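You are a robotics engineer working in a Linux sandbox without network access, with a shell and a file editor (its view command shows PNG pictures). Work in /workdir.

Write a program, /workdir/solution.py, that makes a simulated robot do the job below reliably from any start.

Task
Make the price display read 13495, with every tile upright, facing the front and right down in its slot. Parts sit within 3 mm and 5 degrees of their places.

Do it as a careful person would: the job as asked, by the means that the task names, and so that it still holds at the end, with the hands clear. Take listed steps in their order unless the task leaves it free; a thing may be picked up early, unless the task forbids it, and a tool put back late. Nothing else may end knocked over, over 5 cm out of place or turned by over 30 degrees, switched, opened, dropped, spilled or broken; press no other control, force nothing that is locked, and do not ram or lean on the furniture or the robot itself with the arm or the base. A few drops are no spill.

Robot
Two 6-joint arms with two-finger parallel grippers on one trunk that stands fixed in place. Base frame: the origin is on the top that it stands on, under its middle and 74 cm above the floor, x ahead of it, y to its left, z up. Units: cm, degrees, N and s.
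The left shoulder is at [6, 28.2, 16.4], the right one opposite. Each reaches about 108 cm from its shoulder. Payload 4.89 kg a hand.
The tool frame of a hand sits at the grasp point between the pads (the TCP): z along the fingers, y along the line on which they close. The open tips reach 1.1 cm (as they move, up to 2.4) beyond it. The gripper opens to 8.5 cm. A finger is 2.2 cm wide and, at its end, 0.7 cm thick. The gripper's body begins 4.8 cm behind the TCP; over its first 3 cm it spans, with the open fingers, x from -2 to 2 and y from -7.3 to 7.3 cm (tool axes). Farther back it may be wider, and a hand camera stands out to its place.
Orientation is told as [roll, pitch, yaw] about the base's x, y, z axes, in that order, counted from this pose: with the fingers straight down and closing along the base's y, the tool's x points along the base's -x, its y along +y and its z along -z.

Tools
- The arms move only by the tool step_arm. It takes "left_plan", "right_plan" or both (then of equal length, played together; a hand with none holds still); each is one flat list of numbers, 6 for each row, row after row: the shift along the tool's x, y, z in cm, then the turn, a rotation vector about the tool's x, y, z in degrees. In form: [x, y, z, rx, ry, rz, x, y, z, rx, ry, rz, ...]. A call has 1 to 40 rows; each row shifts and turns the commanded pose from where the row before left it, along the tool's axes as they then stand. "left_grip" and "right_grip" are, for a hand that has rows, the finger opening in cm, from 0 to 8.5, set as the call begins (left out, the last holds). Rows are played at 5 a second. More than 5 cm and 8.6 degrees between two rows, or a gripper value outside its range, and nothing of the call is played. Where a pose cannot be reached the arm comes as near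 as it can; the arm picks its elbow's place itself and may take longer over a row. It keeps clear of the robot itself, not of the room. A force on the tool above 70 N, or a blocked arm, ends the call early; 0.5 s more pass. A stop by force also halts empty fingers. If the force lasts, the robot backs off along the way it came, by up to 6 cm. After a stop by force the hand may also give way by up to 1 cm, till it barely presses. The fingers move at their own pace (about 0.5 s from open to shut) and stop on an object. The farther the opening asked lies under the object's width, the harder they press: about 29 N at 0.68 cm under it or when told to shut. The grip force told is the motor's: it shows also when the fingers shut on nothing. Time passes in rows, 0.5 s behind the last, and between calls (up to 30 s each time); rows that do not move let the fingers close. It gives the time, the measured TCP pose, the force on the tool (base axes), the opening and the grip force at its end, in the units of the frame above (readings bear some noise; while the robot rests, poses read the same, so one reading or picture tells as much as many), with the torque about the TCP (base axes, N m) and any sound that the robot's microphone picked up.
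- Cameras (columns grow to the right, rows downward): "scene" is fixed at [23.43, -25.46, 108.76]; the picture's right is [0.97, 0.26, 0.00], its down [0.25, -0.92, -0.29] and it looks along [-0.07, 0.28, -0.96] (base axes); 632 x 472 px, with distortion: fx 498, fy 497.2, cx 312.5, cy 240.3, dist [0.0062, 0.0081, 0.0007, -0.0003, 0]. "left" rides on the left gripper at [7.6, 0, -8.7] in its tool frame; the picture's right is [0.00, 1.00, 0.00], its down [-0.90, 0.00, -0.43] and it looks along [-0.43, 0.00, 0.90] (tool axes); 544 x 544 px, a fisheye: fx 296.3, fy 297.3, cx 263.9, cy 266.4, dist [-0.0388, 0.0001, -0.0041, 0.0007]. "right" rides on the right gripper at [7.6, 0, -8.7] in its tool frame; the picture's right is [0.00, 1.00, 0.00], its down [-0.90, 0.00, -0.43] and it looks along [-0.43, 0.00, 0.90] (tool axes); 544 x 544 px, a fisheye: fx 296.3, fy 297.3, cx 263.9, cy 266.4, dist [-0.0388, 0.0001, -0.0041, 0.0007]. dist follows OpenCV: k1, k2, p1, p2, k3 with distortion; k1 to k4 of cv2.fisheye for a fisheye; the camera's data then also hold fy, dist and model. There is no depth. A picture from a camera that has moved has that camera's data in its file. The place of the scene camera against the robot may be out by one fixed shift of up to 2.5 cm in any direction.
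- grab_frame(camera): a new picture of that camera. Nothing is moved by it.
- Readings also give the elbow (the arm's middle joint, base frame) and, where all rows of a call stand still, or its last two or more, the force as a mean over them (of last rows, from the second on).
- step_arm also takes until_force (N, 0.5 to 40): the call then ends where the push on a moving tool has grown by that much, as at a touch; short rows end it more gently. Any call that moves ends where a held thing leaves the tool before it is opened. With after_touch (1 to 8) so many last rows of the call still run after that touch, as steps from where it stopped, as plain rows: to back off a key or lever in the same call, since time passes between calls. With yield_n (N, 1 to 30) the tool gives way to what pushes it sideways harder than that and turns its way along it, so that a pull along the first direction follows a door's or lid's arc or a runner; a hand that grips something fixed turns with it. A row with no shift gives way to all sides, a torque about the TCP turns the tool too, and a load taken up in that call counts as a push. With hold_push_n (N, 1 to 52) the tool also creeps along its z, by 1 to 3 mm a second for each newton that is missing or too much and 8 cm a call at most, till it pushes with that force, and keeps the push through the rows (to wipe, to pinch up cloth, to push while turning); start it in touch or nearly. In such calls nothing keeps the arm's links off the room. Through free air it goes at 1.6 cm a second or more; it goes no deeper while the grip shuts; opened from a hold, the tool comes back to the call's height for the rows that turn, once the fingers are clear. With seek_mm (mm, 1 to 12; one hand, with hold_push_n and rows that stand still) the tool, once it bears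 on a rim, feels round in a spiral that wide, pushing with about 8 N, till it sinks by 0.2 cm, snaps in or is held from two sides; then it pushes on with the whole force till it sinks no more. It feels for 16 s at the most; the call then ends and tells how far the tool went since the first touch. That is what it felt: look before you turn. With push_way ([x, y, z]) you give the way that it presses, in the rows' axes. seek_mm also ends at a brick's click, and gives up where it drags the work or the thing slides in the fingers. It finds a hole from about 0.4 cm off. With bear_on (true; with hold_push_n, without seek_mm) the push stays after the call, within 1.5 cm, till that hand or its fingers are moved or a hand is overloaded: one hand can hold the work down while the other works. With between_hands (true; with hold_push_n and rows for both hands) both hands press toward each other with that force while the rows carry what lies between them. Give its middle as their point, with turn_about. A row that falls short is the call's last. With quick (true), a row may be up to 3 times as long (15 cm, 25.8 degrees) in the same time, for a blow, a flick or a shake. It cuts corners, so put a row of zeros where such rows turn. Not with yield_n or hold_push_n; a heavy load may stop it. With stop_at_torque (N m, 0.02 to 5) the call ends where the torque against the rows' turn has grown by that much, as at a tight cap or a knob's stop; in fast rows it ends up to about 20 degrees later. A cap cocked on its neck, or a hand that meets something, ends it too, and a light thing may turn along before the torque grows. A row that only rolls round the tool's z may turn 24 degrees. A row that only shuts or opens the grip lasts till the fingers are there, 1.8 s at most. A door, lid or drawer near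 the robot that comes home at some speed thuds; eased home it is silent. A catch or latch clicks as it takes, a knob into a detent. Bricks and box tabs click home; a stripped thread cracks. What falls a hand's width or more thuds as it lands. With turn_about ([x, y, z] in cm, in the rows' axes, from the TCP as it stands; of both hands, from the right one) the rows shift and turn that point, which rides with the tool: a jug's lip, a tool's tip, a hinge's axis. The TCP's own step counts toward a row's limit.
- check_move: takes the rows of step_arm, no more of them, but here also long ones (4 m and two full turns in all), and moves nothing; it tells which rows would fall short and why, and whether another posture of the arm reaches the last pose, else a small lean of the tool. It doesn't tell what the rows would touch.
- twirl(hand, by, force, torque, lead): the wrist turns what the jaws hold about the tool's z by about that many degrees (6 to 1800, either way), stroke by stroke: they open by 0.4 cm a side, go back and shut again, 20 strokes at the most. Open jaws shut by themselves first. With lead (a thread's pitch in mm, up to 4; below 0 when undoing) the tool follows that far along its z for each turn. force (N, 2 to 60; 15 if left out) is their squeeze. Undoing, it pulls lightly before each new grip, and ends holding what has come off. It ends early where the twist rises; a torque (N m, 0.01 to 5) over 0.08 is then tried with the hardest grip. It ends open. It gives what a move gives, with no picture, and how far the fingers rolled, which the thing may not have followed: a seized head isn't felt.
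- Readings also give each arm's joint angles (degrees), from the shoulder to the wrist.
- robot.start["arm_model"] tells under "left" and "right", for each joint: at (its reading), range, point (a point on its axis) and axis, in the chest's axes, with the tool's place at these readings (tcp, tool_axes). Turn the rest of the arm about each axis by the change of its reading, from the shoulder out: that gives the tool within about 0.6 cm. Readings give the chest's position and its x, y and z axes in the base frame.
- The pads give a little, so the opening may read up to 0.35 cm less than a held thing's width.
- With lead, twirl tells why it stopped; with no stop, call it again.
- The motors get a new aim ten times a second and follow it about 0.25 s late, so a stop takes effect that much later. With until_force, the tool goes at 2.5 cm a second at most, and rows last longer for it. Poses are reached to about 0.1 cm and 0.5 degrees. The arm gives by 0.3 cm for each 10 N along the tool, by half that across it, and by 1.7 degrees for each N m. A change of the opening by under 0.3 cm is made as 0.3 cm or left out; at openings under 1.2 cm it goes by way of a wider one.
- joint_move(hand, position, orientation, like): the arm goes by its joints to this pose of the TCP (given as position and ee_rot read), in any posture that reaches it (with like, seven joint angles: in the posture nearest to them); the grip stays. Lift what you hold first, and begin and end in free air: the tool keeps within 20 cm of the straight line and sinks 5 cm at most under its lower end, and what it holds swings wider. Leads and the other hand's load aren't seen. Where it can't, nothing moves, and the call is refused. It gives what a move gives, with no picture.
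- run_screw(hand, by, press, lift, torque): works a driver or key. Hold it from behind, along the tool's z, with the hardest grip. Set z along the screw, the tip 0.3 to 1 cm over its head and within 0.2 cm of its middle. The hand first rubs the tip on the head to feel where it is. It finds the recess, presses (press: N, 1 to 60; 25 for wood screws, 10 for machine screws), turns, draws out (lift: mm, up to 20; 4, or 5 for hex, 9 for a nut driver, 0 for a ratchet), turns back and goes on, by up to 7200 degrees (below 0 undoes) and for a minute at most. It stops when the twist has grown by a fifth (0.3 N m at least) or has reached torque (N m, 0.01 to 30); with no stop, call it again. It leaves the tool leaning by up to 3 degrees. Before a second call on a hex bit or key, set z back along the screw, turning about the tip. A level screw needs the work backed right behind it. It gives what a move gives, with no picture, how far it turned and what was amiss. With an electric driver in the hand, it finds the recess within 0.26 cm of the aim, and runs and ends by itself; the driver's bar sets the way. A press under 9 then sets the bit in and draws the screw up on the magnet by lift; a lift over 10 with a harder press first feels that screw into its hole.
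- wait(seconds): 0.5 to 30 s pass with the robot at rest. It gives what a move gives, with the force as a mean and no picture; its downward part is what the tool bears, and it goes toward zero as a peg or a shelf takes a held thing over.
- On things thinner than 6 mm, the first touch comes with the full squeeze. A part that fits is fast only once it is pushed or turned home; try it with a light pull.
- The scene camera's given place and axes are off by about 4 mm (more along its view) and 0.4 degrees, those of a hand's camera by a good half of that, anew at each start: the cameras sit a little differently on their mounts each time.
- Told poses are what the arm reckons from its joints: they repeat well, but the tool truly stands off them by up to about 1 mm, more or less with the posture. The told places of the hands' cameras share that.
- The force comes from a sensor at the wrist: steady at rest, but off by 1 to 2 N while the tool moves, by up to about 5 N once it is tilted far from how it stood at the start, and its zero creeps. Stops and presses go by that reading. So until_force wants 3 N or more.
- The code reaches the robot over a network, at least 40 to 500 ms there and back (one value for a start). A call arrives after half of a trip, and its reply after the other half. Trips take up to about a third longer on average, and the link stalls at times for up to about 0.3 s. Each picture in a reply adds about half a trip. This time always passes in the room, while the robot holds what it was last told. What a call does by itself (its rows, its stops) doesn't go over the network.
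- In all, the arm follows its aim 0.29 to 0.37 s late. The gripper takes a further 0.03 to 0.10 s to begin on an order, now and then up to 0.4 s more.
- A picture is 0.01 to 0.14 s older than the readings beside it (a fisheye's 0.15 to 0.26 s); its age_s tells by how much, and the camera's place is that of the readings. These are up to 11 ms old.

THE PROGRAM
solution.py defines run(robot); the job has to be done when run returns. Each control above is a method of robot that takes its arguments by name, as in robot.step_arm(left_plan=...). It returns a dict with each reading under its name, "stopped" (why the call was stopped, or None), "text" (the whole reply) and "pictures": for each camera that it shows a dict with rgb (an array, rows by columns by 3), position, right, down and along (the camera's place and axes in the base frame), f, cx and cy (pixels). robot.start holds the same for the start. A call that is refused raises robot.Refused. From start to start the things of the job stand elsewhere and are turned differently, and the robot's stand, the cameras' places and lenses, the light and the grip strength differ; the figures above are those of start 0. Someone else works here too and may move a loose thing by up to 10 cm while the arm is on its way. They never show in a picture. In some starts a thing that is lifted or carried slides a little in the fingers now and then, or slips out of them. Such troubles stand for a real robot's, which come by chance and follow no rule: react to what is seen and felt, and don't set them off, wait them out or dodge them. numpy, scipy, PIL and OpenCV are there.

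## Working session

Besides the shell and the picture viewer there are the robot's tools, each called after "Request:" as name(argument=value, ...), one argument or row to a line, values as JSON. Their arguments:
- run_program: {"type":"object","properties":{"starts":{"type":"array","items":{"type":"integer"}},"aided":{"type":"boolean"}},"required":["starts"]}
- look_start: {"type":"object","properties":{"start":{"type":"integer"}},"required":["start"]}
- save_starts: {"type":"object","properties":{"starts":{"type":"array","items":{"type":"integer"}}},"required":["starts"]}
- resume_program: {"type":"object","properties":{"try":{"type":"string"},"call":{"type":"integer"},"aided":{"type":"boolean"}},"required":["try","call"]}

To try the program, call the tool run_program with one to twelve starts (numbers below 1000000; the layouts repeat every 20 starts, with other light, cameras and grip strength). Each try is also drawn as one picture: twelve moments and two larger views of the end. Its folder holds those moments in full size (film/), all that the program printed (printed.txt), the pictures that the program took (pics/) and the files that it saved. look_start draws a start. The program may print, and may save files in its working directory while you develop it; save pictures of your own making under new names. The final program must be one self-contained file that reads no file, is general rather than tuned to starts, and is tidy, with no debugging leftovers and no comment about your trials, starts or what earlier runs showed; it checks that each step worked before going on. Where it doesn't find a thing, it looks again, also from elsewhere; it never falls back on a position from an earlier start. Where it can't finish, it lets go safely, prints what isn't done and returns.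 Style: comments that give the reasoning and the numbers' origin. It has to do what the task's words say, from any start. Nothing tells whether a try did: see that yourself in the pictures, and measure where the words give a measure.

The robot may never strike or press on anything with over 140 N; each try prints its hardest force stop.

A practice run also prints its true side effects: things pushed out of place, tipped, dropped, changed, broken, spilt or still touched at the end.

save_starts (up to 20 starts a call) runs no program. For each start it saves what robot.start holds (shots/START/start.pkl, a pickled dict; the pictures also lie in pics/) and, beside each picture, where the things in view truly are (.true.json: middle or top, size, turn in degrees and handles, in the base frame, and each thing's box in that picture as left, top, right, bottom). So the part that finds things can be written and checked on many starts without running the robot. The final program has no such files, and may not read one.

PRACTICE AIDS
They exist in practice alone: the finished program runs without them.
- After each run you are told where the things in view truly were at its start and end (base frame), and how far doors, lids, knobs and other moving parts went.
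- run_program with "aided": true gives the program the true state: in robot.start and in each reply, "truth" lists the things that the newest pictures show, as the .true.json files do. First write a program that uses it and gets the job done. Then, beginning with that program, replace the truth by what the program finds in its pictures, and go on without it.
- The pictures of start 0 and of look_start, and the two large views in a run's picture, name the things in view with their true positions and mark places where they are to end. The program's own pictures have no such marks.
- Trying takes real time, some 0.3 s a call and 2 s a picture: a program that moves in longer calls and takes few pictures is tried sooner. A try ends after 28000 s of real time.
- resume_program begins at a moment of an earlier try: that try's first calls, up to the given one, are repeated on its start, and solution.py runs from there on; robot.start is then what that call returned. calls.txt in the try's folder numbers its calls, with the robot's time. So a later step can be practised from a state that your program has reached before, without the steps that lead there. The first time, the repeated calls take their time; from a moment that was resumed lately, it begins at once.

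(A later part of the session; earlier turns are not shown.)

```bash
cd /workdir; cat dev/build.sh; cat dev/p_motion.py; cat dev/dbg.py
```

```text
#!/bin/bash
cd /workdir; cat dev/p_motion.py dev/dbg.py dev/p_vision.py dev/p_job.py $1 > solution.py; python -c "import ast;ast.parse(open('solution.py').read())" && wc -l solution.py
import numpy as np
import cv2
from scipy.ndimage import gaussian_filter, gaussian_filter1d, maximum_filter1d
from scipy.spatial.distance import cdist
from scipy.spatial.transform import Rotation

UP = np.array([0.0, 0.0, 1.0])
FINGERS_DOWN = np.diag([-1.0, 1.0, -1.0])
HANDS = ('left', 'right')


def turn(axis, degrees):
    x, y, z = axis
    cross = np.array([[0, -z, y], [z, 0, -x], [-y, x, 0]])
    a = np.radians(degrees)
    return np.eye(3) + np.sin(a) * cross + (1 - np.cos(a)) * cross @ cross


def unit(v):
    return v / np.linalg.norm(v)


def pose(point, yaw, lean):
    return np.array([*point, yaw, lean], float)


def axes_of(p):
    return turn(UP, p[3]) @ FINGERS_DOWN @ turn([0, 1, 0], p[4])


def between(a, b, step, degrees):
    d = b - a
    count = max(1, int(np.ceil(max(np.linalg.norm(d[:3]) / step, np.hypot(d[3], d[4]) / degrees))))
    return [a + d * (k + 1) / count for k in range(count)]


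class Linkage:
    def __init__(self, start, side):
        model, joints = start['arm_model'][side], [0, 1, 3, 4, 5, 6]
        chest = np.array(start['chest position'])
        self.at, self.range = np.array(model['at'])[joints], np.array(model['range'])[joints]
        self.point = np.array(model['point'])[joints] + chest
        self.axis = np.array([unit(np.array(model['axis'][j])) for j in joints])
        self.tcp = np.array(model['tcp']) + chest
        self.tool = Rotation.from_matrix(np.array(model['tool_axes']).T).as_matrix()
        base, shoulder, elbow, wrist1, wrist2, flange = self.point
        out, z = unit(shoulder - base), self.tool[:, 2]
        elbow2, wrist3 = elbow + out * np.dot(shoulder - elbow, out), flange - 10 * z
        def tool(*p):
            return self.tcp + self.tool @ p
        rods = [(0, base - 12 * UP, base + 2 * UP, 6.5), (1, base, shoulder + 2.5 * out, 6.3),
                (1, shoulder, elbow2, 5.0), (2, elbow, elbow2 + 2 * out, 6.0), (2, elbow, wrist1, 4.2),
                (3, wrist1 - 2 * out, wrist2 + 1.5 * out, 4.5), (4, wrist2 - 2 * unit(wrist3 - wrist2), wrist3, 4.5),
                (4, wrist3 - 2 * z, flange, 4.5), (5, flange, tool(0, 0, -8), 4.0),
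                (5, tool(0, -4.5, -6), tool(0, 4.5, -6), 2.0), (5, tool(7.6, 0, -9.7), tool(4, 0, -12), 2.8),
                (5, tool(0, 0, -4), tool(0, 0, -1), 2.0)]
        balls = [(link, *(a + k * (b - a)), radius) for link, a, b, radius in rods
                 for k in np.linspace(0, 1, int(np.linalg.norm(b - a) / 2.5) + 2)]
        balls = np.array(balls)
        self.link, self.centre, self.radius = balls[:, 0].astype(int), balls[:, 1:4], balls[:, 4]

    def frames(self, q):
        rot, shift, rots, shifts = np.eye(3), np.zeros(3), [], []
        for j in range(6):
            step = turn(self.axis[j], q[j] - self.at[j])
            shift = shift + rot @ (self.point[j] - step @ self.point[j])
            rot = rot @ step
            rots.append(rot)
            shifts.append(shift)
        return np.array(rots), np.array(shifts)

    def solve(self, p, q):
        q, goal = np.array(q, float), axes_of(p)
        for _ in range(25):
            rots, shifts = self.frames(q)
            tcp = rots[5] @ self.tcp + shifts[5]
            miss = np.r_[p[:3] - tcp, 30 * Rotation.from_matrix(goal @ (rots[5] @ self.tool).T).as_rotvec()]
            if np.linalg.norm(miss) < 0.05:
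                return q if np.all((q > self.range[:, 0] + 3) & (q < self.range[:, 1] - 3)) and q[2] > 15 else None
            axis = np.einsum('jab,jb->ja', rots, self.axis)
            point = np.einsum('jab,jb->ja', rots, self.point) + shifts
            jac = np.c_[np.cross(axis, tcp - point), 30 * axis]
            step = np.degrees(np.linalg.solve(jac @ jac.T + 0.1 * np.eye(6), jac @ miss))
            q += step * min(1, 20 / np.abs(step).max())
        return None

    def balls(self, q):
        rots, shifts = self.frames(q)
        return np.einsum('nab,nb->na', rots[self.link], self.centre) + shifts[self.link]


class Arm:
    def __init__(self, robot, side):
        self.robot, self.side = robot, side
        self.sign = 1 if side == 'left' else -1
        self.linkage = Linkage(robot.start, side)
        self.read(robot.start)
        self.aim_point, self.aim_axes = self.point, self.axes
        self.pose = pose(self.point, robot.start[side + '_ee_rot'][2], 0)

    def read(self, reply):
        self.point = np.array(reply[self.side + '_position'], float)
        self.axes = Rotation.from_euler('xyz', reply[self.side + '_ee_rot'], degrees=True).as_matrix() @ FINGERS_DOWN
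        self.joints = np.array(reply[self.side + '_joint angles'])[[0, 1, 3, 4, 5, 6]]
        self.opening = reply[self.side + '_opening']
        self.force = np.array(reply[self.side + '_force'], float)

    def move(self, *way, step=4.0, grip=None, rest=0, **limits):
        poses, last = [], self.pose
        for goal in way:
            poses += between(last, goal, step, 8.0)
            last = goal
        poses += [last] * rest
        while poses:
            part, poses = poses[:40], poses[40:]
            rows, point, axes = [], self.aim_point, self.aim_axes
            for p in part:
                new = axes_of(p)
                rows += [*(axes.T @ (p[:3] - point)), *np.degrees(Rotation.from_matrix(axes.T @ new).as_rotvec())]
                point, axes = p[:3], new
            order = {self.side + '_plan': [float(v) for v in rows], **limits}
            if grip is not None:
                order[self.side + '_grip'] = grip
            reply = self.robot.step_arm(**order)
            self.read(reply)
            miss = np.linalg.norm(self.point - point)
            log('move', self.side, np.round(part[-1], 2), '->', self.point, reply[self.side + '_ee_rot'], 'F', self.force, 'op', self.opening, 't', reply['clock'], (reply['stopped'] or '')[:60], 'MISS' if miss > 0.5 and not reply['stopped'] else '', reply.get('sound', ''))
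            if reply['stopped'] or miss > 0.5:
                line = np.array([q for a, b in zip([self.pose] + part, part) for q in between(a, b, 0.02, 0.5)] + [self.pose])
                self.pose = line[np.argmin([np.linalg.norm(q[:3] - self.point) + np.linalg.norm(axes_of(q) - self.axes) for q in line])]
                self.aim_point, self.aim_axes = self.pose[:3], axes_of(self.pose)
                if np.linalg.norm(self.aim_point - self.point) > 0.5:
                    self.pose = pose(self.point, *self.pose[3:])
                    self.aim_point, self.aim_axes = self.point, self.axes
                return False
            self.pose, self.aim_point, self.aim_axes = part[-1], point, axes
            if not limits and self.point[2] > 19:
                error = Rotation.from_matrix(axes.T @ self.axes).as_rotvec()
                self.aim_point, self.aim_axes = (point + self.point) / 2, axes @ Rotation.from_rotvec(error / 2).as_matrix()
        return True

    def can_follow(self, way):
        rows, point, axes, last = [], self.aim_point, self.aim_axes, self.pose
        for goal in way:
            for p in between(last, goal, 100, 60):
                new = axes_of(p)
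                rows += [*(axes.T @ (p[:3] - point)), *np.degrees(Rotation.from_matrix(axes.T @ new).as_rotvec())]
                point, axes = p[:3], new
            last = goal
        r = self.robot.check_move(**{self.side + '_plan': [float(v) for v in rows]})
        if 'fall short' in r['text']: log('check', r['text'])
        return 'fall short' not in r['text']
import pickle
def log(*a): print(*a, file=open('log.txt', 'a'))
def keep(tag, arm, r):
    pic = dict(r['pictures'][arm.side]); pic['rgb'] = cv2.imencode('.png', pic['rgb'])[1]
    pickle.dump(dict(tag=tag, side=arm.side, pic=pic, truth=r.get('truth'), point=arm.point, axes=arm.axes, pose=arm.pose, opening=arm.opening), open('shots.pkl', 'ab'))
```

```bash
cd /workdir; cat dev/p_vision.py
```

```text
BENCH, BLACK, BLUE, WHITE, WOOD, HAND = range(6)
COLOUR = np.array([[150, 155, 155], [40, 40, 42], [20, 45, 115], [235, 235, 230], [185, 135, 75], [0, 0, 0]], float)
LENS_AT = np.array([7.6, 0, -8.75])
LENS_AXES = np.array([[0, 1, 0], [-0.9027, 0, -0.4303], [-0.4303, 0, 0.9027]]).T


class Shape:
    """Boxes of some stuff, each given by its corners in a frame (origin, axes)."""

    def __init__(self, boxes):
        self.stuff, self.origin, self.axes, self.low, self.high = (np.array(column) for column in zip(*boxes))

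    def hit(self, eye, points):
        """For the rays from eye through points: the stuff met first, and where (1 = at the point)."""
        start = np.einsum('mba,mb->ma', self.axes, eye - self.origin)
        ray = ((points - eye) @ self.axes.transpose(1, 0, 2).reshape(3, -1)).reshape(len(points), -1, 3) + 1e-12
        a, b = (self.low - start) / ray, (self.high - start) / ray
        enter, leave = np.minimum(a, b).max(2), np.maximum(a, b).min(2)
        enter[(enter > leave) | (enter < 0)] = np.inf
        first = enter.min(1)
        return np.where(np.isfinite(first), self.stuff[enter.argmin(1)], BENCH), first

    def outline(self, spacing):
        """Samples along all edges: the box, the place in it (0 to 1 along its axes), the axis that the edge follows."""
        samples = []
        for box, size in enumerate(self.high - self.low):
            for axis in range(3):
                count = int(size[axis] / spacing + 0.5)
                for corner in ((0, 0), (0, 1), (1, 0), (1, 1)):
                    samples += [(box, *np.insert(np.array(corner, float), axis, (k + 0.5) / count), axis) for k in range(count)]
        samples = np.array(samples)
        return samples[:, 0].astype(int), samples[:, 1:4], samples[:, 4].astype(int)

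    def points(self, box, place):
        return self.origin[box] + np.einsum('nab,nb->na', self.axes[box], self.low[box] + place * (self.high - self.low)[box])


class View:
    def __init__(self, side, picture, point, axes, opening):
        self.side, self.point, self.axes, self.lens = side, point, axes, picture
        self.image = picture['rgb'].astype(np.float32)
        self.hand = [(HAND, point, axes, (-2.5, -9, -8), (2.5, 9, -2))]
        self.hand += [(HAND, point, axes, (-1.3, y, -5), (1.3, y + 2.4, 2.7)) for y in (opening / 2 - 0.2, -opening / 2 - 2.2)]
        if 0.2 < opening < 0.7:
            self.hand.append((HAND, point, axes, (-8, -0.45, 0), (7, 0.45, 14)))

    def eye(self, mount):
        return self.point + self.axes @ (LENS_AT + mount[:3])

    def pixels(self, points, mount):
        q = (points - self.eye(mount)) @ (self.axes @ Rotation.from_rotvec(mount[3:], degrees=True).as_matrix() @ LENS_AXES)
        off = np.hypot(q[..., 0], q[..., 1]) + 1e-9
        angle, lens = np.arctan2(off, q[..., 2]), self.lens
        bent = np.minimum(angle, 1.2)
        scale = angle * np.polyval([*lens['dist'][::-1], 1], bent * bent) / off
        return q[..., :2] * scale[..., None] * [lens['f'], lens['fy']] + [lens['cx'], lens['cy']]

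    def inside(self, pixels):
        return np.linalg.norm(pixels - [self.lens['cx'], self.lens['cy']], axis=-1) < 255

    def colours(self, pixels):
        flat = pixels.reshape(-1, pixels.shape[-2], 2).astype(np.float32)
        return cv2.remap(self.image, flat, None, cv2.INTER_CUBIC).reshape(*pixels.shape[:-1], 3)

    def edges(self, mount, shape, others, samples, reach):
        box, place, axis = samples
        eye, points, along = self.eye(mount), shape.points(box, place), shape.axes[box, :, axis]
        pixels = self.pixels(points, mount)
        seen = np.flatnonzero(self.inside(pixels))
        seen = seen[others.hit(eye, points[seen])[1] > 0.998] if len(seen) else seen
        if not len(seen):
            return box[seen], place[seen], pixels[seen], pixels[seen], 0
        points, pixels, along = points[seen], pixels[seen], along[seen]
        across = np.cross(points - eye, along)
        across *= (np.linalg.norm(points - eye, axis=1) / np.linalg.norm(across, axis=1) / self.lens['f'])[:, None]
        far_a, a, b, far_b = (others.hit(eye, points + k * across)[0] for k in (-2, -0.1, 0.1, 2))
        clean = (a != b) & (a == far_a) & (b == far_b) & (a != HAND) & (b != HAND)
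        seen, points, pixels, along, across, a, b = (v[clean] for v in (seen, points, pixels, along, across, a, b))
        if not len(seen):
            return box[seen], place[seen], pixels, pixels, 0
        tangent = self.pixels(points + 0.01 * along, mount) - pixels
        tangent /= np.linalg.norm(tangent, axis=1)[:, None]
        normal = tangent[:, ::-1] * [1, -1]
        normal *= np.sign(np.sum(normal * (self.pixels(points + across, mount) - pixels), 1))[:, None]
        offsets = np.arange(-reach - 2, reach + 2.1, 0.5)
        line = pixels[:, None] + offsets[:, None] * normal[:, None]
        profile = np.mean([self.colours(line + k * tangent[:, None]) for k in (-1, 0, 1)], 0)
        contrast = COLOUR[b] - COLOUR[a]
        tint = ((a == BLUE) & (b == BLACK)) | ((a == BLACK) & (b == BLUE))
        way = contrast - tint[:, None] * contrast.mean(1, keepdims=True)
        level = np.einsum('nkc,nc->nk', profile, way) / np.sum(way * contrast, 1)[:, None]
        slope = gaussian_filter1d(level, 1.2, axis=1, order=1, mode='nearest') * 2
        peak = 4 + np.argmax((slope * (1 - 0.5 * (offsets / (reach + 2)) ** 2))[:, 4:-4], axis=1)
        before, top, after = (slope[np.arange(len(peak)), peak + k] for k in (-1, 0, 1))
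        found = offsets[peak] + 0.25 * np.clip((after - before) / np.maximum(2 * top - before - after, 1e-6), -2, 2)
        found -= 0.4 * (np.isin(b, (BLACK, BLUE)) * 1 - np.isin(a, (BLACK, BLUE)))
        sharp = (top > 0.05) & (top >= np.maximum(before, after))
        return box[seen][sharp], place[seen][sharp], (pixels + found[:, None] * normal)[sharp], normal[sharp], len(seen)

    def ink(self, mount, centre, right, up, half_width, half_height):
        across, down = (np.arange(-round(h / GRAIN), round(h / GRAIN) + 1) * GRAIN for h in (half_width, half_height))
        pixels = self.pixels(centre + across[None, :, None] * right - down[:, None, None] * up, mount)
        face = self.colours(pixels)[..., 0] * self.inside(pixels)
        paper = cv2.morphologyEx(face, cv2.MORPH_CLOSE, np.ones((13, 13)))
        return (paper - face) / (paper + 20)


def fit(views, model, guess, spread, others=(), reaches=(4, 2, 2), spacing=0.7):
    guess = np.array(guess, float)
    x, samples = guess.copy(), Shape(model(guess)[0]).outline(spacing)
    for reach in reaches:
        boxes, mounts = model(x)
        found = [v.edges(mounts[v.side], Shape(boxes), Shape([*boxes, *v.hand, *others]), samples, reach) for v in views]

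        def misses(y):
            boxes, mounts = model(y)
            shape = Shape(boxes)
            return np.concatenate([np.sum((v.pixels(shape.points(box, place), mounts[v.side]) - pixels) * normal, 1)
                                   for v, (box, place, pixels, normal, _) in zip(views, found)])

        slopes = np.array([(misses(x + 1e-3 * e) - misses(x)) / 1e-3 for e in np.eye(len(x))])
        for scale in (1, 0.5, 0.25, 0.25):
            miss = misses(x)
            weighted = slopes / (1 + (miss / (scale * reach)) ** 2)
            x -= np.linalg.solve(weighted @ slopes.T + np.diag(np.power(spread, -2.0)), weighted @ miss + (x - guess) / np.square(spread))
    return x, np.sum(np.abs(misses(x)) < 1) / max(sum(f[4] for f in found), 1)


def display_boxes(place):
    origin, axes = np.array([place[0], place[1], 0]), turn(UP, place[2] - 90)
    parts = [(BLACK, (-5.25, -19.15, 0.4), (5.25, 19.15, 1.4)), (BLUE, (-0.6, -19.2, 1.4), (-0.2, 19.2, 12.4)),
             (BLUE, (-0.2, -19.2, 1.4), (0.8, 19.2, 5.4)), (BLUE, (-0.2, -19.2, 5.4), (0.8, -12.4, 12.4))]
    parts += [(BLUE, (-0.2, u - 0.7, 5.4), (0.8, u + 0.7, 12.4)) for u in -6.8 + 6.3 * np.arange(5)]
    return [(stuff, origin, axes, low, high) for stuff, low, high in parts]


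def blueness(rgb):
    return np.clip(4 * (rgb[..., 2] - np.maximum(rgb[..., 0], rgb[..., 1])) / (rgb[..., 2] + 20) - 0.8, 0, 1)


def seek_display(views, mounts):
    grid = np.stack(np.meshgrid(np.arange(-10, 70, 0.5), np.arange(-60, 70, 0.5), 0, indexing='ij'), -1)[:, :, 0]
    column = 0
    for view in views:
        for z, weight in [(z, 0.1) for z in np.linspace(2, 12, 10)] + [(0, -0.3), (13.5, -0.3)]:
            pixels = view.pixels(grid + z * UP, mounts[view.side])
            column += weight * blueness(view.colours(pixels)) * view.inside(pixels) / len(views)
    best = (-1, None)
    for yaw in range(44, 137, 2):
        along = np.arange(-23, 23.1, 0.25)
        kernel = np.zeros((97, 97))
        cells = np.round(48 + 2 * along[:, None] * turn(UP, yaw)[:2, 0]).astype(int)
        np.add.at(kernel, tuple(cells.T), np.where(np.abs(along) < 19.2, 1, -1) / 153)
        score = cv2.filter2D(column, -1, kernel, borderType=cv2.BORDER_CONSTANT)
        at = np.unravel_index(score.argmax(), score.shape)
        best = max(best, (score[at], (*grid[at][:2], yaw)), key=lambda b: b[0])
    return best


GRAIN = 0.15
STROKES = {
    0: [[0, 20, 8, 16, 12, 5, 12, -8, 8, -20, 0, -23, -8, -20, -12, -8, -12, 5, -8, 16, 0, 20]],
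    1: [[-11, 13, 2, 20, 2, -22], [-11, -22, 14, -23]],
    2: [[-13, 12, -6, 19, 0, 19, 8, 18, 12, 9, 8, 1, -7, -12, -14, -23, 13, -24]],
    3: [[-13, 13, -7, 19, 1, 20, 9, 17, 11, 9, 5, -1, -2, -1, 8, -4, 13, -13, 9, -21, -1, -24, -10, -21, -13, -16]],
    4: [[8, -24, 8, 19, 4, 20, -16, -13, 15, -14]],
    5: [[11, 20, -11, 19, -11, -1, -3, 2, 6, 2, 12, -3, 13, -14, 8, -21, -1, -24, -9, -21, -12, -17]],
    6: [[-10, -10, -10, -1, 3, 2, 11, -1, 14, -12, 10, -21, 1, -24, -8, -21, -12, -10, -12, 5, -8, 16, -1, 20, 8, 19, 12, 15]],
    7: [[-13, 19, 13, 18, 4, 2, -3, -13, -5, -24]],
    8: [[-4, -1, -8, 1, -12, 11, -9, 18, 0, 20, 9, 18, 12, 11, 8, 1, -3, -1, -8, -2, -14, -12, -10, -21, 0, -24, 10, -21, 13, -12, 9, -3, 4, 0]],
    9: [[10, 6, 10, -3, -3, -6, -11, -3, -14, 8, -10, 17, -1, 20, 8, 17, 12, 6, 12, -9, 8, -20, 1, -24, -8, -23, -12, -19]]}


def draw_digit(strokes):
    sheet = np.zeros((41 * 15, 33 * 15), np.float32)
    cv2.polylines(sheet, [(np.reshape(s, (-1, 2)) * [10, -10] + [247, 307]).astype(np.int32) for s in strokes], False, 0.75, 82)
    return cv2.GaussianBlur(cv2.resize(sheet, (33, 41), interpolation=cv2.INTER_AREA), (0, 0), 0.7)


DIGITS = [draw_digit(STROKES[digit]) for digit in range(10)]


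def match_digits(view, mount, centre, right, up, slack_across, slack_up):
    ink = view.ink(mount, centre, right, up, 16 * GRAIN + slack_across, 20 * GRAIN + slack_up)
    return np.array([cv2.matchTemplate(ink + 1, digit, cv2.TM_CCOEFF_NORMED) for digit in DIGITS])


def seek_tiles(view, mount):
    eye, sights = view.eye(mount), []
    for x in np.arange(10, eye[0] - 8, 1.0):
        centre = np.array([x, eye[1], 5.8])
        scores = match_digits(view, mount, centre, np.array([0, 1, 0]), UP, 45, 0.6)
        best = scores.max((0, 1))
        for column in np.flatnonzero((best > 0.8) & (best == maximum_filter1d(best, 31))):
            digit, row = np.unravel_index(scores[:, :, column].argmax(), scores.shape[:2])
            ray = centre + GRAIN * np.array([0, column - len(best) // 2, scores.shape[1] // 2 - row]) - eye
            sights.append((best[column], digit, eye + ray * (5.8 - eye[2]) / ray[2]))
    return sights


def align_digit(view, mount, digit, centre, axes, spread):
    def frame(x):
        return centre + axes @ x[:3], axes @ Rotation.from_rotvec(x[3:], degrees=True).as_matrix()

    def misses(x):
        middle, (front, right, up) = frame(x)[0], frame(x)[1].T
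        face = view.ink(mount, middle + 0.2 * front, right, up, 16 * GRAIN, 20 * GRAIN)
        return np.r_[(standard(face) - standard(DIGITS[digit])).ravel(), x / spread]

    x = np.zeros(6)
    for _ in range(8):
        slopes = np.array([(misses(x + e) - misses(x - e)) / (2 * e.sum()) for e in np.diag([0.03] * 3 + [0.5] * 3)])
        x -= np.linalg.solve(slopes @ slopes.T, slopes @ misses(x))
    return *frame(x), 1 - np.mean(misses(x)[:-6] ** 2) / 2


def standard(image):
    return (image - image.mean()) / (image.std() + 1e-3)


def find_corner(view, mount, corner):
    drops, sideways = np.arange(-3, 5, 0.025), np.arange(-0.7, 0.71, 0.025)
    colours = view.colours(view.pixels(corner - drops[:, None, None] * UP + sideways[:, None] * view.axes[:, 1], mount))
    level = gaussian_filter(colours @ [1.0, 0.5, -0.5], (8, 1.5), mode='nearest')
    strip = level[:, np.abs(sideways) < 0.13].mean(1) - level[:, np.abs(sideways) > 0.45].mean(1)
    fall = strip[:-24] - strip[24:]
    end = 12 + fall.argmax()
    return drops[end] if fall.max() > 18 else None
```

```bash
cd /workdir; cat dev/p_job.py; cat runs/009_start13/log.txt
```

```text
PRICE = (1, 3, 4, 9, 5)
RACKED_Z, FLOOR_Z, MOUTH_Z, CARRY_Z = 5.8, 5.0, 12.4, 18.0
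TIPS, BITE = 2.4, 3.3
SEARCH = [(0, 0), (0, 0), (0, 0.15), (0, -0.15), (0.15, 0), (-0.15, 0), (0.15, 0.2), (-0.15, -0.2), (0.15, -0.2), (-0.15, 0.2)]


class Setback(Exception):
    pass


def box_gap(points, centre, axes, half):
    return np.linalg.norm(np.maximum(np.abs((points - centre) @ axes) - half, 0), axis=1)


def tips_height(lean):
    return TIPS * np.cos(np.radians(lean)) + 1.1 * abs(np.sin(np.radians(lean)))


def raised(p, z):
    return pose([p[0], p[1], z], p[3], p[4])


class Job:
    def __init__(self, robot):
        self.robot = robot
        self.arms = [Arm(robot, side) for side in HANDS]
        self.mounts = {side: np.zeros(6) for side in HANDS}
        self.display = None
        self.racked = {}
        self.filled = set()

    def other(self, arm):
        return self.arms[arm is self.arms[0]]

    def on_display(self, front, along, up):
        return np.array([*self.display[:2], 0]) + turn(UP, self.display[2] - 90) @ [front, along, up]

    def in_slot(self, slot, z, front=0.0, along=0.0):
        return self.on_display(0.2 + front, -9.95 + 6.3 * slot + along, z)

    # ---- moving about

    def ready(self, arm):
        return pose([54, 22 * arm.sign, 48], 0, 0)

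    def parked(self, arm):
        return pose([56, 24.5 * arm.sign, 70], 0, -70)

    def clearance(self, arm, way, idle_joints=None):
        body, idle = arm.linkage, self.other(arm).linkage
        idle_balls = idle.balls(self.other(arm).joints if idle_joints is None else idle_joints)
        hand, shoulder = body.link >= 4, body.link <= 1
        joints, last, least = arm.joints, arm.pose, np.inf
        for goal in way:
            for p in between(last, goal, 8, 30):
                joints = body.solve(p, joints)
                if joints is None:
                    return -np.inf
                balls = body.balls(joints)
                gaps = [cdist(balls[hand], balls[shoulder]) - body.radius[hand, None] - body.radius[shoulder] - 4.0,
                        cdist(balls, idle_balls) - body.radius[:, None] - idle.radius - 4.5,
                        np.linalg.norm(balls[:, :2] - [-3, 0], axis=1) - body.radius - 5.0]
                if self.display is not None:
                    gap = box_gap(balls, self.on_display(0, 0, 7.5), turn(UP, self.display[2] - 90), [0.8, 19.2, 7.5])
                    gaps.append((gap - body.radius - 1.0)[body.link < 5])
                if self.racked:
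                    rack_x, rack_y, _ = np.mean([centre for centre, _ in self.racked.values()], 0)
                    gaps += [balls[:, 0] - body.radius - (rack_x - 63.5), (rack_y + 70 - balls[:, 1] - body.radius)[body.link > 1]]
                least = min(least, *(gap.min() for gap in gaps))
            last = goal
        return least

    def routes(self, arm, goal):
        start = [self.ready(arm)] if arm.pose[2] > 55 else []
        here, hub = (start or [arm.pose])[0], [54, 14 * arm.sign, 36]
        return [start + way for way in ([goal], [raised(here, max(here[2], 32)), raised(goal, max(goal[2], 32)), goal],
                                        [pose(hub, here[3], 0), pose(hub, goal[3], 0), goal])]

    def route(self, arm, goal, idle_joints=None):
        rated = []
        for way in self.routes(arm, goal):
            rated.append((min(self.clearance(arm, way, idle_joints), 1.5), way))
            if rated[-1][0] == 1.5:
                break
        return max(rated, key=lambda r: r[0])

    def park(self, arm):
        if arm.pose[2] < 55:
            arm.move(*self.route(arm, self.ready(arm))[1], self.parked(arm))

    def travel(self, arm, goal, **options):
        self.park(self.other(arm))
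        room, way = self.route(arm, goal)
        log('travel', arm.side, goal.round(1), 'room', round(room, 1), len(way))
        return room > -1 and arm.move(*way, rest=2, **options)

    # ---- seeing

    def look(self, arm, tag):
        reply = self.robot.grab_frame(camera=arm.side)
        keep(tag, arm, reply)
        return View(arm.side, reply['pictures'][arm.side], arm.point, arm.axes, arm.opening)

    def clutter(self):
        boxes = []
        for centre, axes in self.racked.values():
            boxes += [(HAND, centre, axes, (-1, -3.3, -5), (1, 3.3, 5.3)), (HAND, centre, axes, (-3, -5.5, -6), (3, 5.5, -2.8))]
        return boxes + [(HAND, self.in_slot(slot, FLOOR_Z), turn(UP, self.display[2] - 90), (-0.5, -3.1, 0), (0.5, 3.1, 10.3))
                        for slot in self.filled]

    def refit_display(self, views, spread=0.5, reaches=(5, 2, 2), least=0.6):
        place, share = fit(views, lambda x: (display_boxes(x), self.mounts), self.display, [spread, spread, 2 * spread],
                           self.clutter(), reaches)
        log('refit', (place - self.display).round(2), place.round(2), 'share', round(share, 2))
        if share > least:
            self.display = place
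        return share > least

    def survey(self, arms):
        for x, y, z in ((52, 14, 32), (58, 32, 36), (62, -2, 42)):
            for arm in arms:
                if self.travel(arm, pose([x, y * arm.sign, z], -168 * arm.sign, -25)):
                    yield self.look(arm, 'survey')

    def note_tiles(self, view):
        sights = sorted(seek_tiles(view, self.mounts[view.side]), key=lambda s: -s[0])
        found = {}
        for score, digit, centre in sights:
            if digit not in found and all(np.linalg.norm(centre - known) > 4 for known in found.values()):
                found[digit] = centre
        log('tiles', {int(d): c.round(1).tolist() for d, c in found.items()})
        self.racked.update({digit: (centre, np.eye(3)) for digit, centre in found.items()})
        return found

    def find_display(self, arms, with_tiles=False):
        views = []
        for view in self.survey(arms):
            views.append(view)
            if with_tiles:
                self.note_tiles(view)
            if len(views) < 2 or (with_tiles and not set(PRICE) <= set(self.racked) and len(views) < 6):
                continue
            score, place = seek_display(views, self.mounts)
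            log('seek', score, place)
            if score > 0.25:
                self.display = np.array(place, float)
                if self.refit_display(views, 3, (8, 4, 4), 0.25):
                    return views
        raise Setback('the display is not to be seen')

    def view_display(self, arm, front, along, up, yaw, lean, tag):
        for further in (0, 4, 8, 14):
            goal = pose(self.on_display(front + further, along, up + further / 2), np.clip(self.display[2] - 90 + yaw, -172, 172), lean)
            self.park(self.other(arm))
            if self.route(arm, goal)[0] > 0.5 and self.travel(arm, goal):
                return [self.look(arm, tag)]
        return []

    def calibrate(self):
        views = self.find_display(self.arms, with_tiles=True)
        for arm in self.arms[::-1]:
            for front, along, up, yaw, lean in ((8, 0, 21, -170, -10), (6, -4, 21, -90, 0), (8, 0, 23, 0, 0), (6, 4, 21, 90, 0)):
                views += self.view_display(arm, front, along * arm.sign, up, yaw * arm.sign, lean, 'cal')
        x, share = fit(views, lambda x: (display_boxes(x), dict(left=x[3:9], right=x[9:])), np.r_[self.display, np.zeros(12)],
                       [1, 1, 2] + [0.25] * 12, self.clutter(), (8, 4, 2, 2))
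        log('calibrated', x.round(2), share, len(views))
        if share < 0.75 or len(views) < 8:
            raise Setback('the pictures of the display do not agree')
        self.display, self.mounts = x[:3], dict(left=x[3:9], right=x[9:])

    def read_display(self, arm):
        for _ in range(2):
            views = self.view_display(arm, 20, 0, 24, -170 * arm.sign, -40, 'read')
            if views and self.refit_display(views, 1, (8, 4, 2, 2)):
                break
            self.find_display([arm])
        else:
            raise Setback('the display cannot be read')
        view, mount, axes, heights = views[0], self.mounts[arm.side], turn(UP, self.display[2] - 90), {}
        for slot, digit in enumerate(PRICE):
            middle = self.in_slot(slot, FLOOR_Z + 5 + 3.3)
            scores = match_digits(view, mount, middle + 0.2 * axes[:, 0], axes[:, 1], UP, 0.45, 4.2)
            best, row, _ = np.unravel_index(scores.argmax(), scores.shape)
            if best == digit and scores.max() > 0.65:
                middle += GRAIN * (scores.shape[1] // 2 - row) * UP
                centre, _, score = align_digit(view, mount, digit, middle, axes, np.array([0.02, 0.3, 0.5, 1, 1, 0.5]))
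                heights[slot] = centre[2] - 5 - FLOOR_Z
                log('   slot', slot, digit, round(scores.max(), 2), round(score, 2), 'height', round(heights[slot], 2))
        self.filled = set(heights)
        return heights

    # ---- handling a tile

    def grasp_pose(self, centre, axes, flip, lean):
        yaw = np.degrees(np.arctan2(axes[1, 1], axes[0, 1])) + flip
        toward_camera = -turn(UP, yaw)[:, 0]
        lean += np.degrees(np.arcsin(axes[:, 2] @ toward_camera))
        pads = centre + (5 - BITE) * (axes[:, 2] @ toward_camera * toward_camera + UP)
        return pose(pads + tips_height(lean) * UP - 2.0 * np.sin(np.radians(lean)) * toward_camera, yaw, lean)

    def holding_pose(self, foot, place, flip, lean):
        p = pose(place, self.display[2] + flip, lean)
        return pose(place - axes_of(p) @ foot, *p[3:])

    def foot_in_hand(self, centre, axes, point, tool):
        return tool.T @ (centre - 5 * axes[:, 2] - point) * [1, 0, 1]

    def showing_pose(self, foot, slot, flip, lean):
        p = self.holding_pose(foot, self.in_slot(slot, CARRY_Z, 2.8), flip, lean)
        along = turn(UP, self.display[2])[:, 0]
        eye, corner = p[:3] + axes_of(p) @ LENS_AT, self.lower_corner(foot, p[:3], axes_of(p))
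        behind = (eye + (corner - eye) * (eye[2] - 1.4) / (eye[2] - corner[2]) - self.on_display(0, 0, 0)) @ along
        return pose(p[:3] + (np.clip(behind, -13, 13) - behind) * along, *p[3:])

    def lower_corner(self, foot, point, tool):
        return point + tool @ foot + 2.85 * unit(tool[:, 0] * [1, 1, 0])

    def plan(self, slot, centre, axes):
        options = []
        for arm in self.arms:
            other = self.other(arm)
            idle = other.linkage.solve(self.parked(other), other.linkage.solve(self.ready(other), other.linkage.at))
            for flip in (0, -180):
                for lean in (0, -15, -30):
                    grasp = self.grasp_pose(centre, axes, flip, lean)
                    foot = self.foot_in_hand(centre, axes, grasp[:3], axes_of(grasp))
                    inspect = pose((centre + 9 * axes[:, 0]) * [1, 1, 0] + 20 * UP, grasp[3], lean)
                    show = self.showing_pose(foot, slot, flip, lean)
                    over = self.holding_pose(foot, self.in_slot(slot, CARRY_Z), flip, lean)
                    core = [raised(grasp, 16), grasp, raised(grasp, show[2]), show, over, raised(over, MOUTH_Z + 2.5)]
                    room = self.clearance(arm, self.routes(arm, inspect)[-1] + core, idle)
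                    merit = min(room, 2) + 0.02 * lean + 0.001 * room - 0.002 * np.linalg.norm(centre - arm.linkage.point[0])
                    options.append((merit, room, arm, flip, lean, inspect, core))
        for _, room, arm, flip, lean, inspect, core in sorted(options, key=lambda option: -option[0]):
            if room > -1:
                self.park(self.other(arm))
                if arm.can_follow(self.route(arm, inspect)[1] + core):
                    log('=== plan', slot, arm.side, flip, lean, 'room', round(room, 1))
                    return arm, flip, lean, inspect
        raise Setback('no arm has room to bring the tile to its slot')

    def inspect(self, arm, digit):
        view, mount, (centre, axes) = self.look(arm, 'inspect'), self.mounts[arm.side], self.racked[digit]
        front, right = unit(axes[:, 0] * [1, 1, 0]), unit(axes[:, 1] * [1, 1, 0])
        scores = match_digits(view, mount, centre, right, UP, 1.8, 3.6)
        best, row, column = np.unravel_index(scores.argmax(), scores.shape)
        eye = view.eye(mount)
        ray = centre + GRAIN * ((column - scores.shape[2] // 2) * right + (scores.shape[1] // 2 - row) * UP) - eye
        centre = eye + ray * (RACKED_Z - eye[2]) / ray[2] - 0.2 * front
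        centre, axes, score = align_digit(view, mount, digit, centre, np.c_[front, right, UP], np.array([1, 1, 0.02, 2, 1.5, 1]))
        log('inspect', digit, best, round(scores.max(), 2), round(score, 2), centre.round(2), Rotation.from_matrix(axes).as_rotvec(degrees=True).round(1))
        if best != digit or score < 0.85:
            return False
        self.racked[digit] = centre, axes
        return True

    def pick(self, arm, digit, flip, lean):
        centre, axes = self.racked[digit]
        grasp = self.grasp_pose(centre - 4.1 * (axes[:, 2] @ axes[:, 0].round()) * axes[:, 0].round(), axes, flip, lean)
        if not (arm.move(raised(grasp, 16), grip=3.0) and arm.move(grasp, step=0.6, until_force=8)):
            arm.move(raised(arm.pose, 20))
            raise Setback('the fingers met something on their way to the tile')
        arm.move(arm.pose, grip=0.0, rest=2)
        if not 0.2 < arm.opening < 0.7:
            arm.move(arm.pose, raised(arm.pose, 20), step=1.0, grip=3.0)
            raise Setback('the fingers did not close on the tile')
        return self.foot_in_hand(centre, axes, arm.point, arm.axes)

    def carry(self, arm, *way, **options):
        arrived = arm.move(*way, **options)
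        if arm.opening < 0.2:
            arm.move(raised(arm.pose, max(arm.pose[2], 22)), grip=3.0)
            raise Setback('the tile slipped out of the fingers')
        return arrived

    def insert(self, arm, slot, foot, flip, lean):
        show = self.showing_pose(foot, slot, flip, lean)
        self.carry(arm, raised(arm.pose, arm.pose[2] + 2.5), step=1.0)
        self.carry(arm, raised(arm.pose, show[2]), show, step=3.0, rest=2)
        views = [self.look(arm, 'front')]
        if not self.refit_display(views):
            raise Setback('display moved')
        mount = self.mounts[arm.side]
        corner, eye = self.lower_corner(foot, arm.point, arm.axes), views[0].eye(mount)
        drop = find_corner(views[0], mount, corner)
        log('drop', drop)
        ray = arm.axes.T @ (corner - (drop or 0) * UP - eye)
        down = arm.axes.T @ -UP
        foot = foot + (drop or 0) * down
        self.carry(arm, self.holding_pose(foot, self.in_slot(slot, CARRY_Z), flip, lean),
                   self.holding_pose(foot, self.in_slot(slot, 16.5), flip, lean), step=2.0)
        self.carry(arm, self.holding_pose(foot, self.in_slot(slot, MOUTH_Z + 1.2), flip, lean), step=0.5, rest=2, until_force=5)
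        self.refit_display(views + [self.look(arm, 'hover')])
        for attempt, (front, along) in enumerate(SEARCH):
            hover = self.holding_pose(foot, self.in_slot(slot, MOUTH_Z + 0.8, front, along), flip, lean)
            self.carry(arm, raised(arm.pose, hover[2]), hover, rest=1)
            if self.carry(arm, raised(hover, hover[2] - 2.2), step=0.2, until_force=5):
                break
            self.carry(arm, arm.pose, rest=2)
            error = (arm.point + arm.axes @ foot)[2] - MOUTH_Z
            log('BLOCKED', slot, front, along, 'error', round(error, 2), arm.force)
            if attempt == 0:
                foot = foot + error * ray / (ray @ down)
        else:
            raise Setback('the tile does not go into its slot')
        self.carry(arm, raised(hover, MOUTH_Z + 0.25 + tips_height(lean)), step=0.4, until_force=7)
        log('lowered', 'foot z', (arm.point + arm.axes @ foot)[2].round(2), arm.force)
        arm.move(arm.pose, grip=2.0, rest=2)
        arm.move(raised(arm.pose, 22), step=1.5)

    def place(self, slot):
        digit = PRICE[slot]
        arm, flip, lean, inspect = self.plan(slot, *self.racked[digit])
        if not (self.travel(arm, inspect, grip=3.0) and self.inspect(arm, digit)):
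            raise Setback(f'tile {digit} is not where it stood')
        self.insert(arm, slot, self.pick(arm, digit, flip, lean), flip, lean)
        self.filled.add(slot)
        return self.read_display(arm)


def run(robot):
    job = Job(robot)
    for arm in sorted(job.arms, key=lambda arm: arm.point[1] * arm.sign):
        arm.move(job.ready(arm), job.parked(arm))
    job.calibrate()
    for slot in range(5):
        for attempt in range(3):
            try:
                if slot in job.place(slot):
                    break
            except Setback as why:
                print('slot', slot, why)
                log('SETBACK', why)
                if any(0.2 < arm.opening < 0.7 for arm in job.arms): return
    for arm in job.arms:
        job.park(arm)
move left [ 56.   24.5  70.    0.  -70. ] -> [55.96 24.56 70.04] [-0.1, -70.0, 0.1] F [-2.4 -2.6  6.3] op 8.53 t 3.7   
move right [ 56.  -24.5  70.    0.  -70. ] -> [ 55.89 -24.56  70.08] [-0.6, -69.9, 0.7] F [0.1 0.5 0.2] op 8.53 t 7.0   
travel left [  52.   14.   32. -168.  -25.] room 1.5 2
move left [  52.   14.   32. -168.  -25.] -> [51.96 13.94 31.97] [-0.3, -25.2, -167.9] F [ 0.9  0.8 -2.3] op 8.53 t 14.3   
tiles {7: [23.2, -9.9, 5.8], 4: [23.6, -17.4, 5.8], 3: [23.8, 32.8, 5.8], 5: [23.4, 25.3, 5.8], 8: [23.4, 17.6, 5.8], 2: [23.6, -25.0, 5.8], 1: [23.4, 9.9, 5.8]}
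move left [ 56.   24.5  70.    0.  -70. ] -> [55.89 24.59 70.03] [-0.4, -70.3, 0.2] F [-2.8 -2.4  6.1] op 8.53 t 22.0   
travel right [ 52. -14.  32. 168. -25.] room 1.5 2
move right [ 52. -14.  32. 168. -25.] -> [ 52.05 -13.94  31.94] [0.1, -24.9, 168.0] F [-0.4  0.7  0.5] op 8.53 t 29.3   
tiles {7: [23.8, -9.9, 5.8], 5: [23.8, 24.6, 5.8], 9: [24.4, -32.5, 5.8], 4: [24.2, -17.5, 5.8], 1: [24.0, 9.4, 5.8], 2: [24.2, -24.9, 5.8], 8: [23.8, 17.0, 5.8]}
seek 0.7315569 (np.float64(9.5), np.float64(-2.0), 86)
refit [-0.6  -0.99  0.2 ] [ 8.9  -2.99 86.2 ] share 0.48
move right [ 56.  -24.5  70.    0.  -70. ] -> [ 55.95 -24.58  70.08] [0.4, -70.0, -0.4] F [1.  1.1 0.6] op 8.53 t 39.3   
travel left [  16.9   -3.5   21.  -172.   -10. ] room 1.5 2
move left [  16.88   -3.52   21.   -172.    -10.  ] -> [16.87 -3.56 20.99] [0.0, -10.3, -171.9] F [ 0.5  0.  -0.3] op 8.53 t 46.6   
travel left [ 14.6  -7.4  21.  -93.8   0. ] room 1.5 1
move left [ 14.62  -7.38  21.   -93.8    0.  ] -> [14.68 -7.45 20.99] [0.1, 0.1, -93.7] F [ 0.  -0.3 -0.4] op 8.53 t 49.8   
travel left [16.9 -3.5 23.  -3.8  0. ] room 1.5 1
move left [16.88 -3.52 23.   -3.8   0.  ] -> [16.87 -3.51 23.03] [0.0, -0.1, -3.9] F [-0.1 -0.5  0.1] op 8.53 t 53.5   
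travel left [15.1  0.6 21.  86.2  0. ] room 1.5 1
move left [15.15  0.6  21.   86.2   0.  ] -> [15.14  0.64 20.98] [-0.1, 0.1, 86.1] F [-0.1 -0.4  0.3] op 8.53 t 57.1   
calibrated [ 8.640e+00 -3.200e+00  8.758e+01  6.300e-01  1.500e-01  2.000e-01
 -1.700e-01 -4.700e-01  8.000e-02 -2.300e-01 -4.700e-01  2.000e-02
  4.400e-01 -2.000e-01  3.100e-01] 0.19298245614035087 6
```

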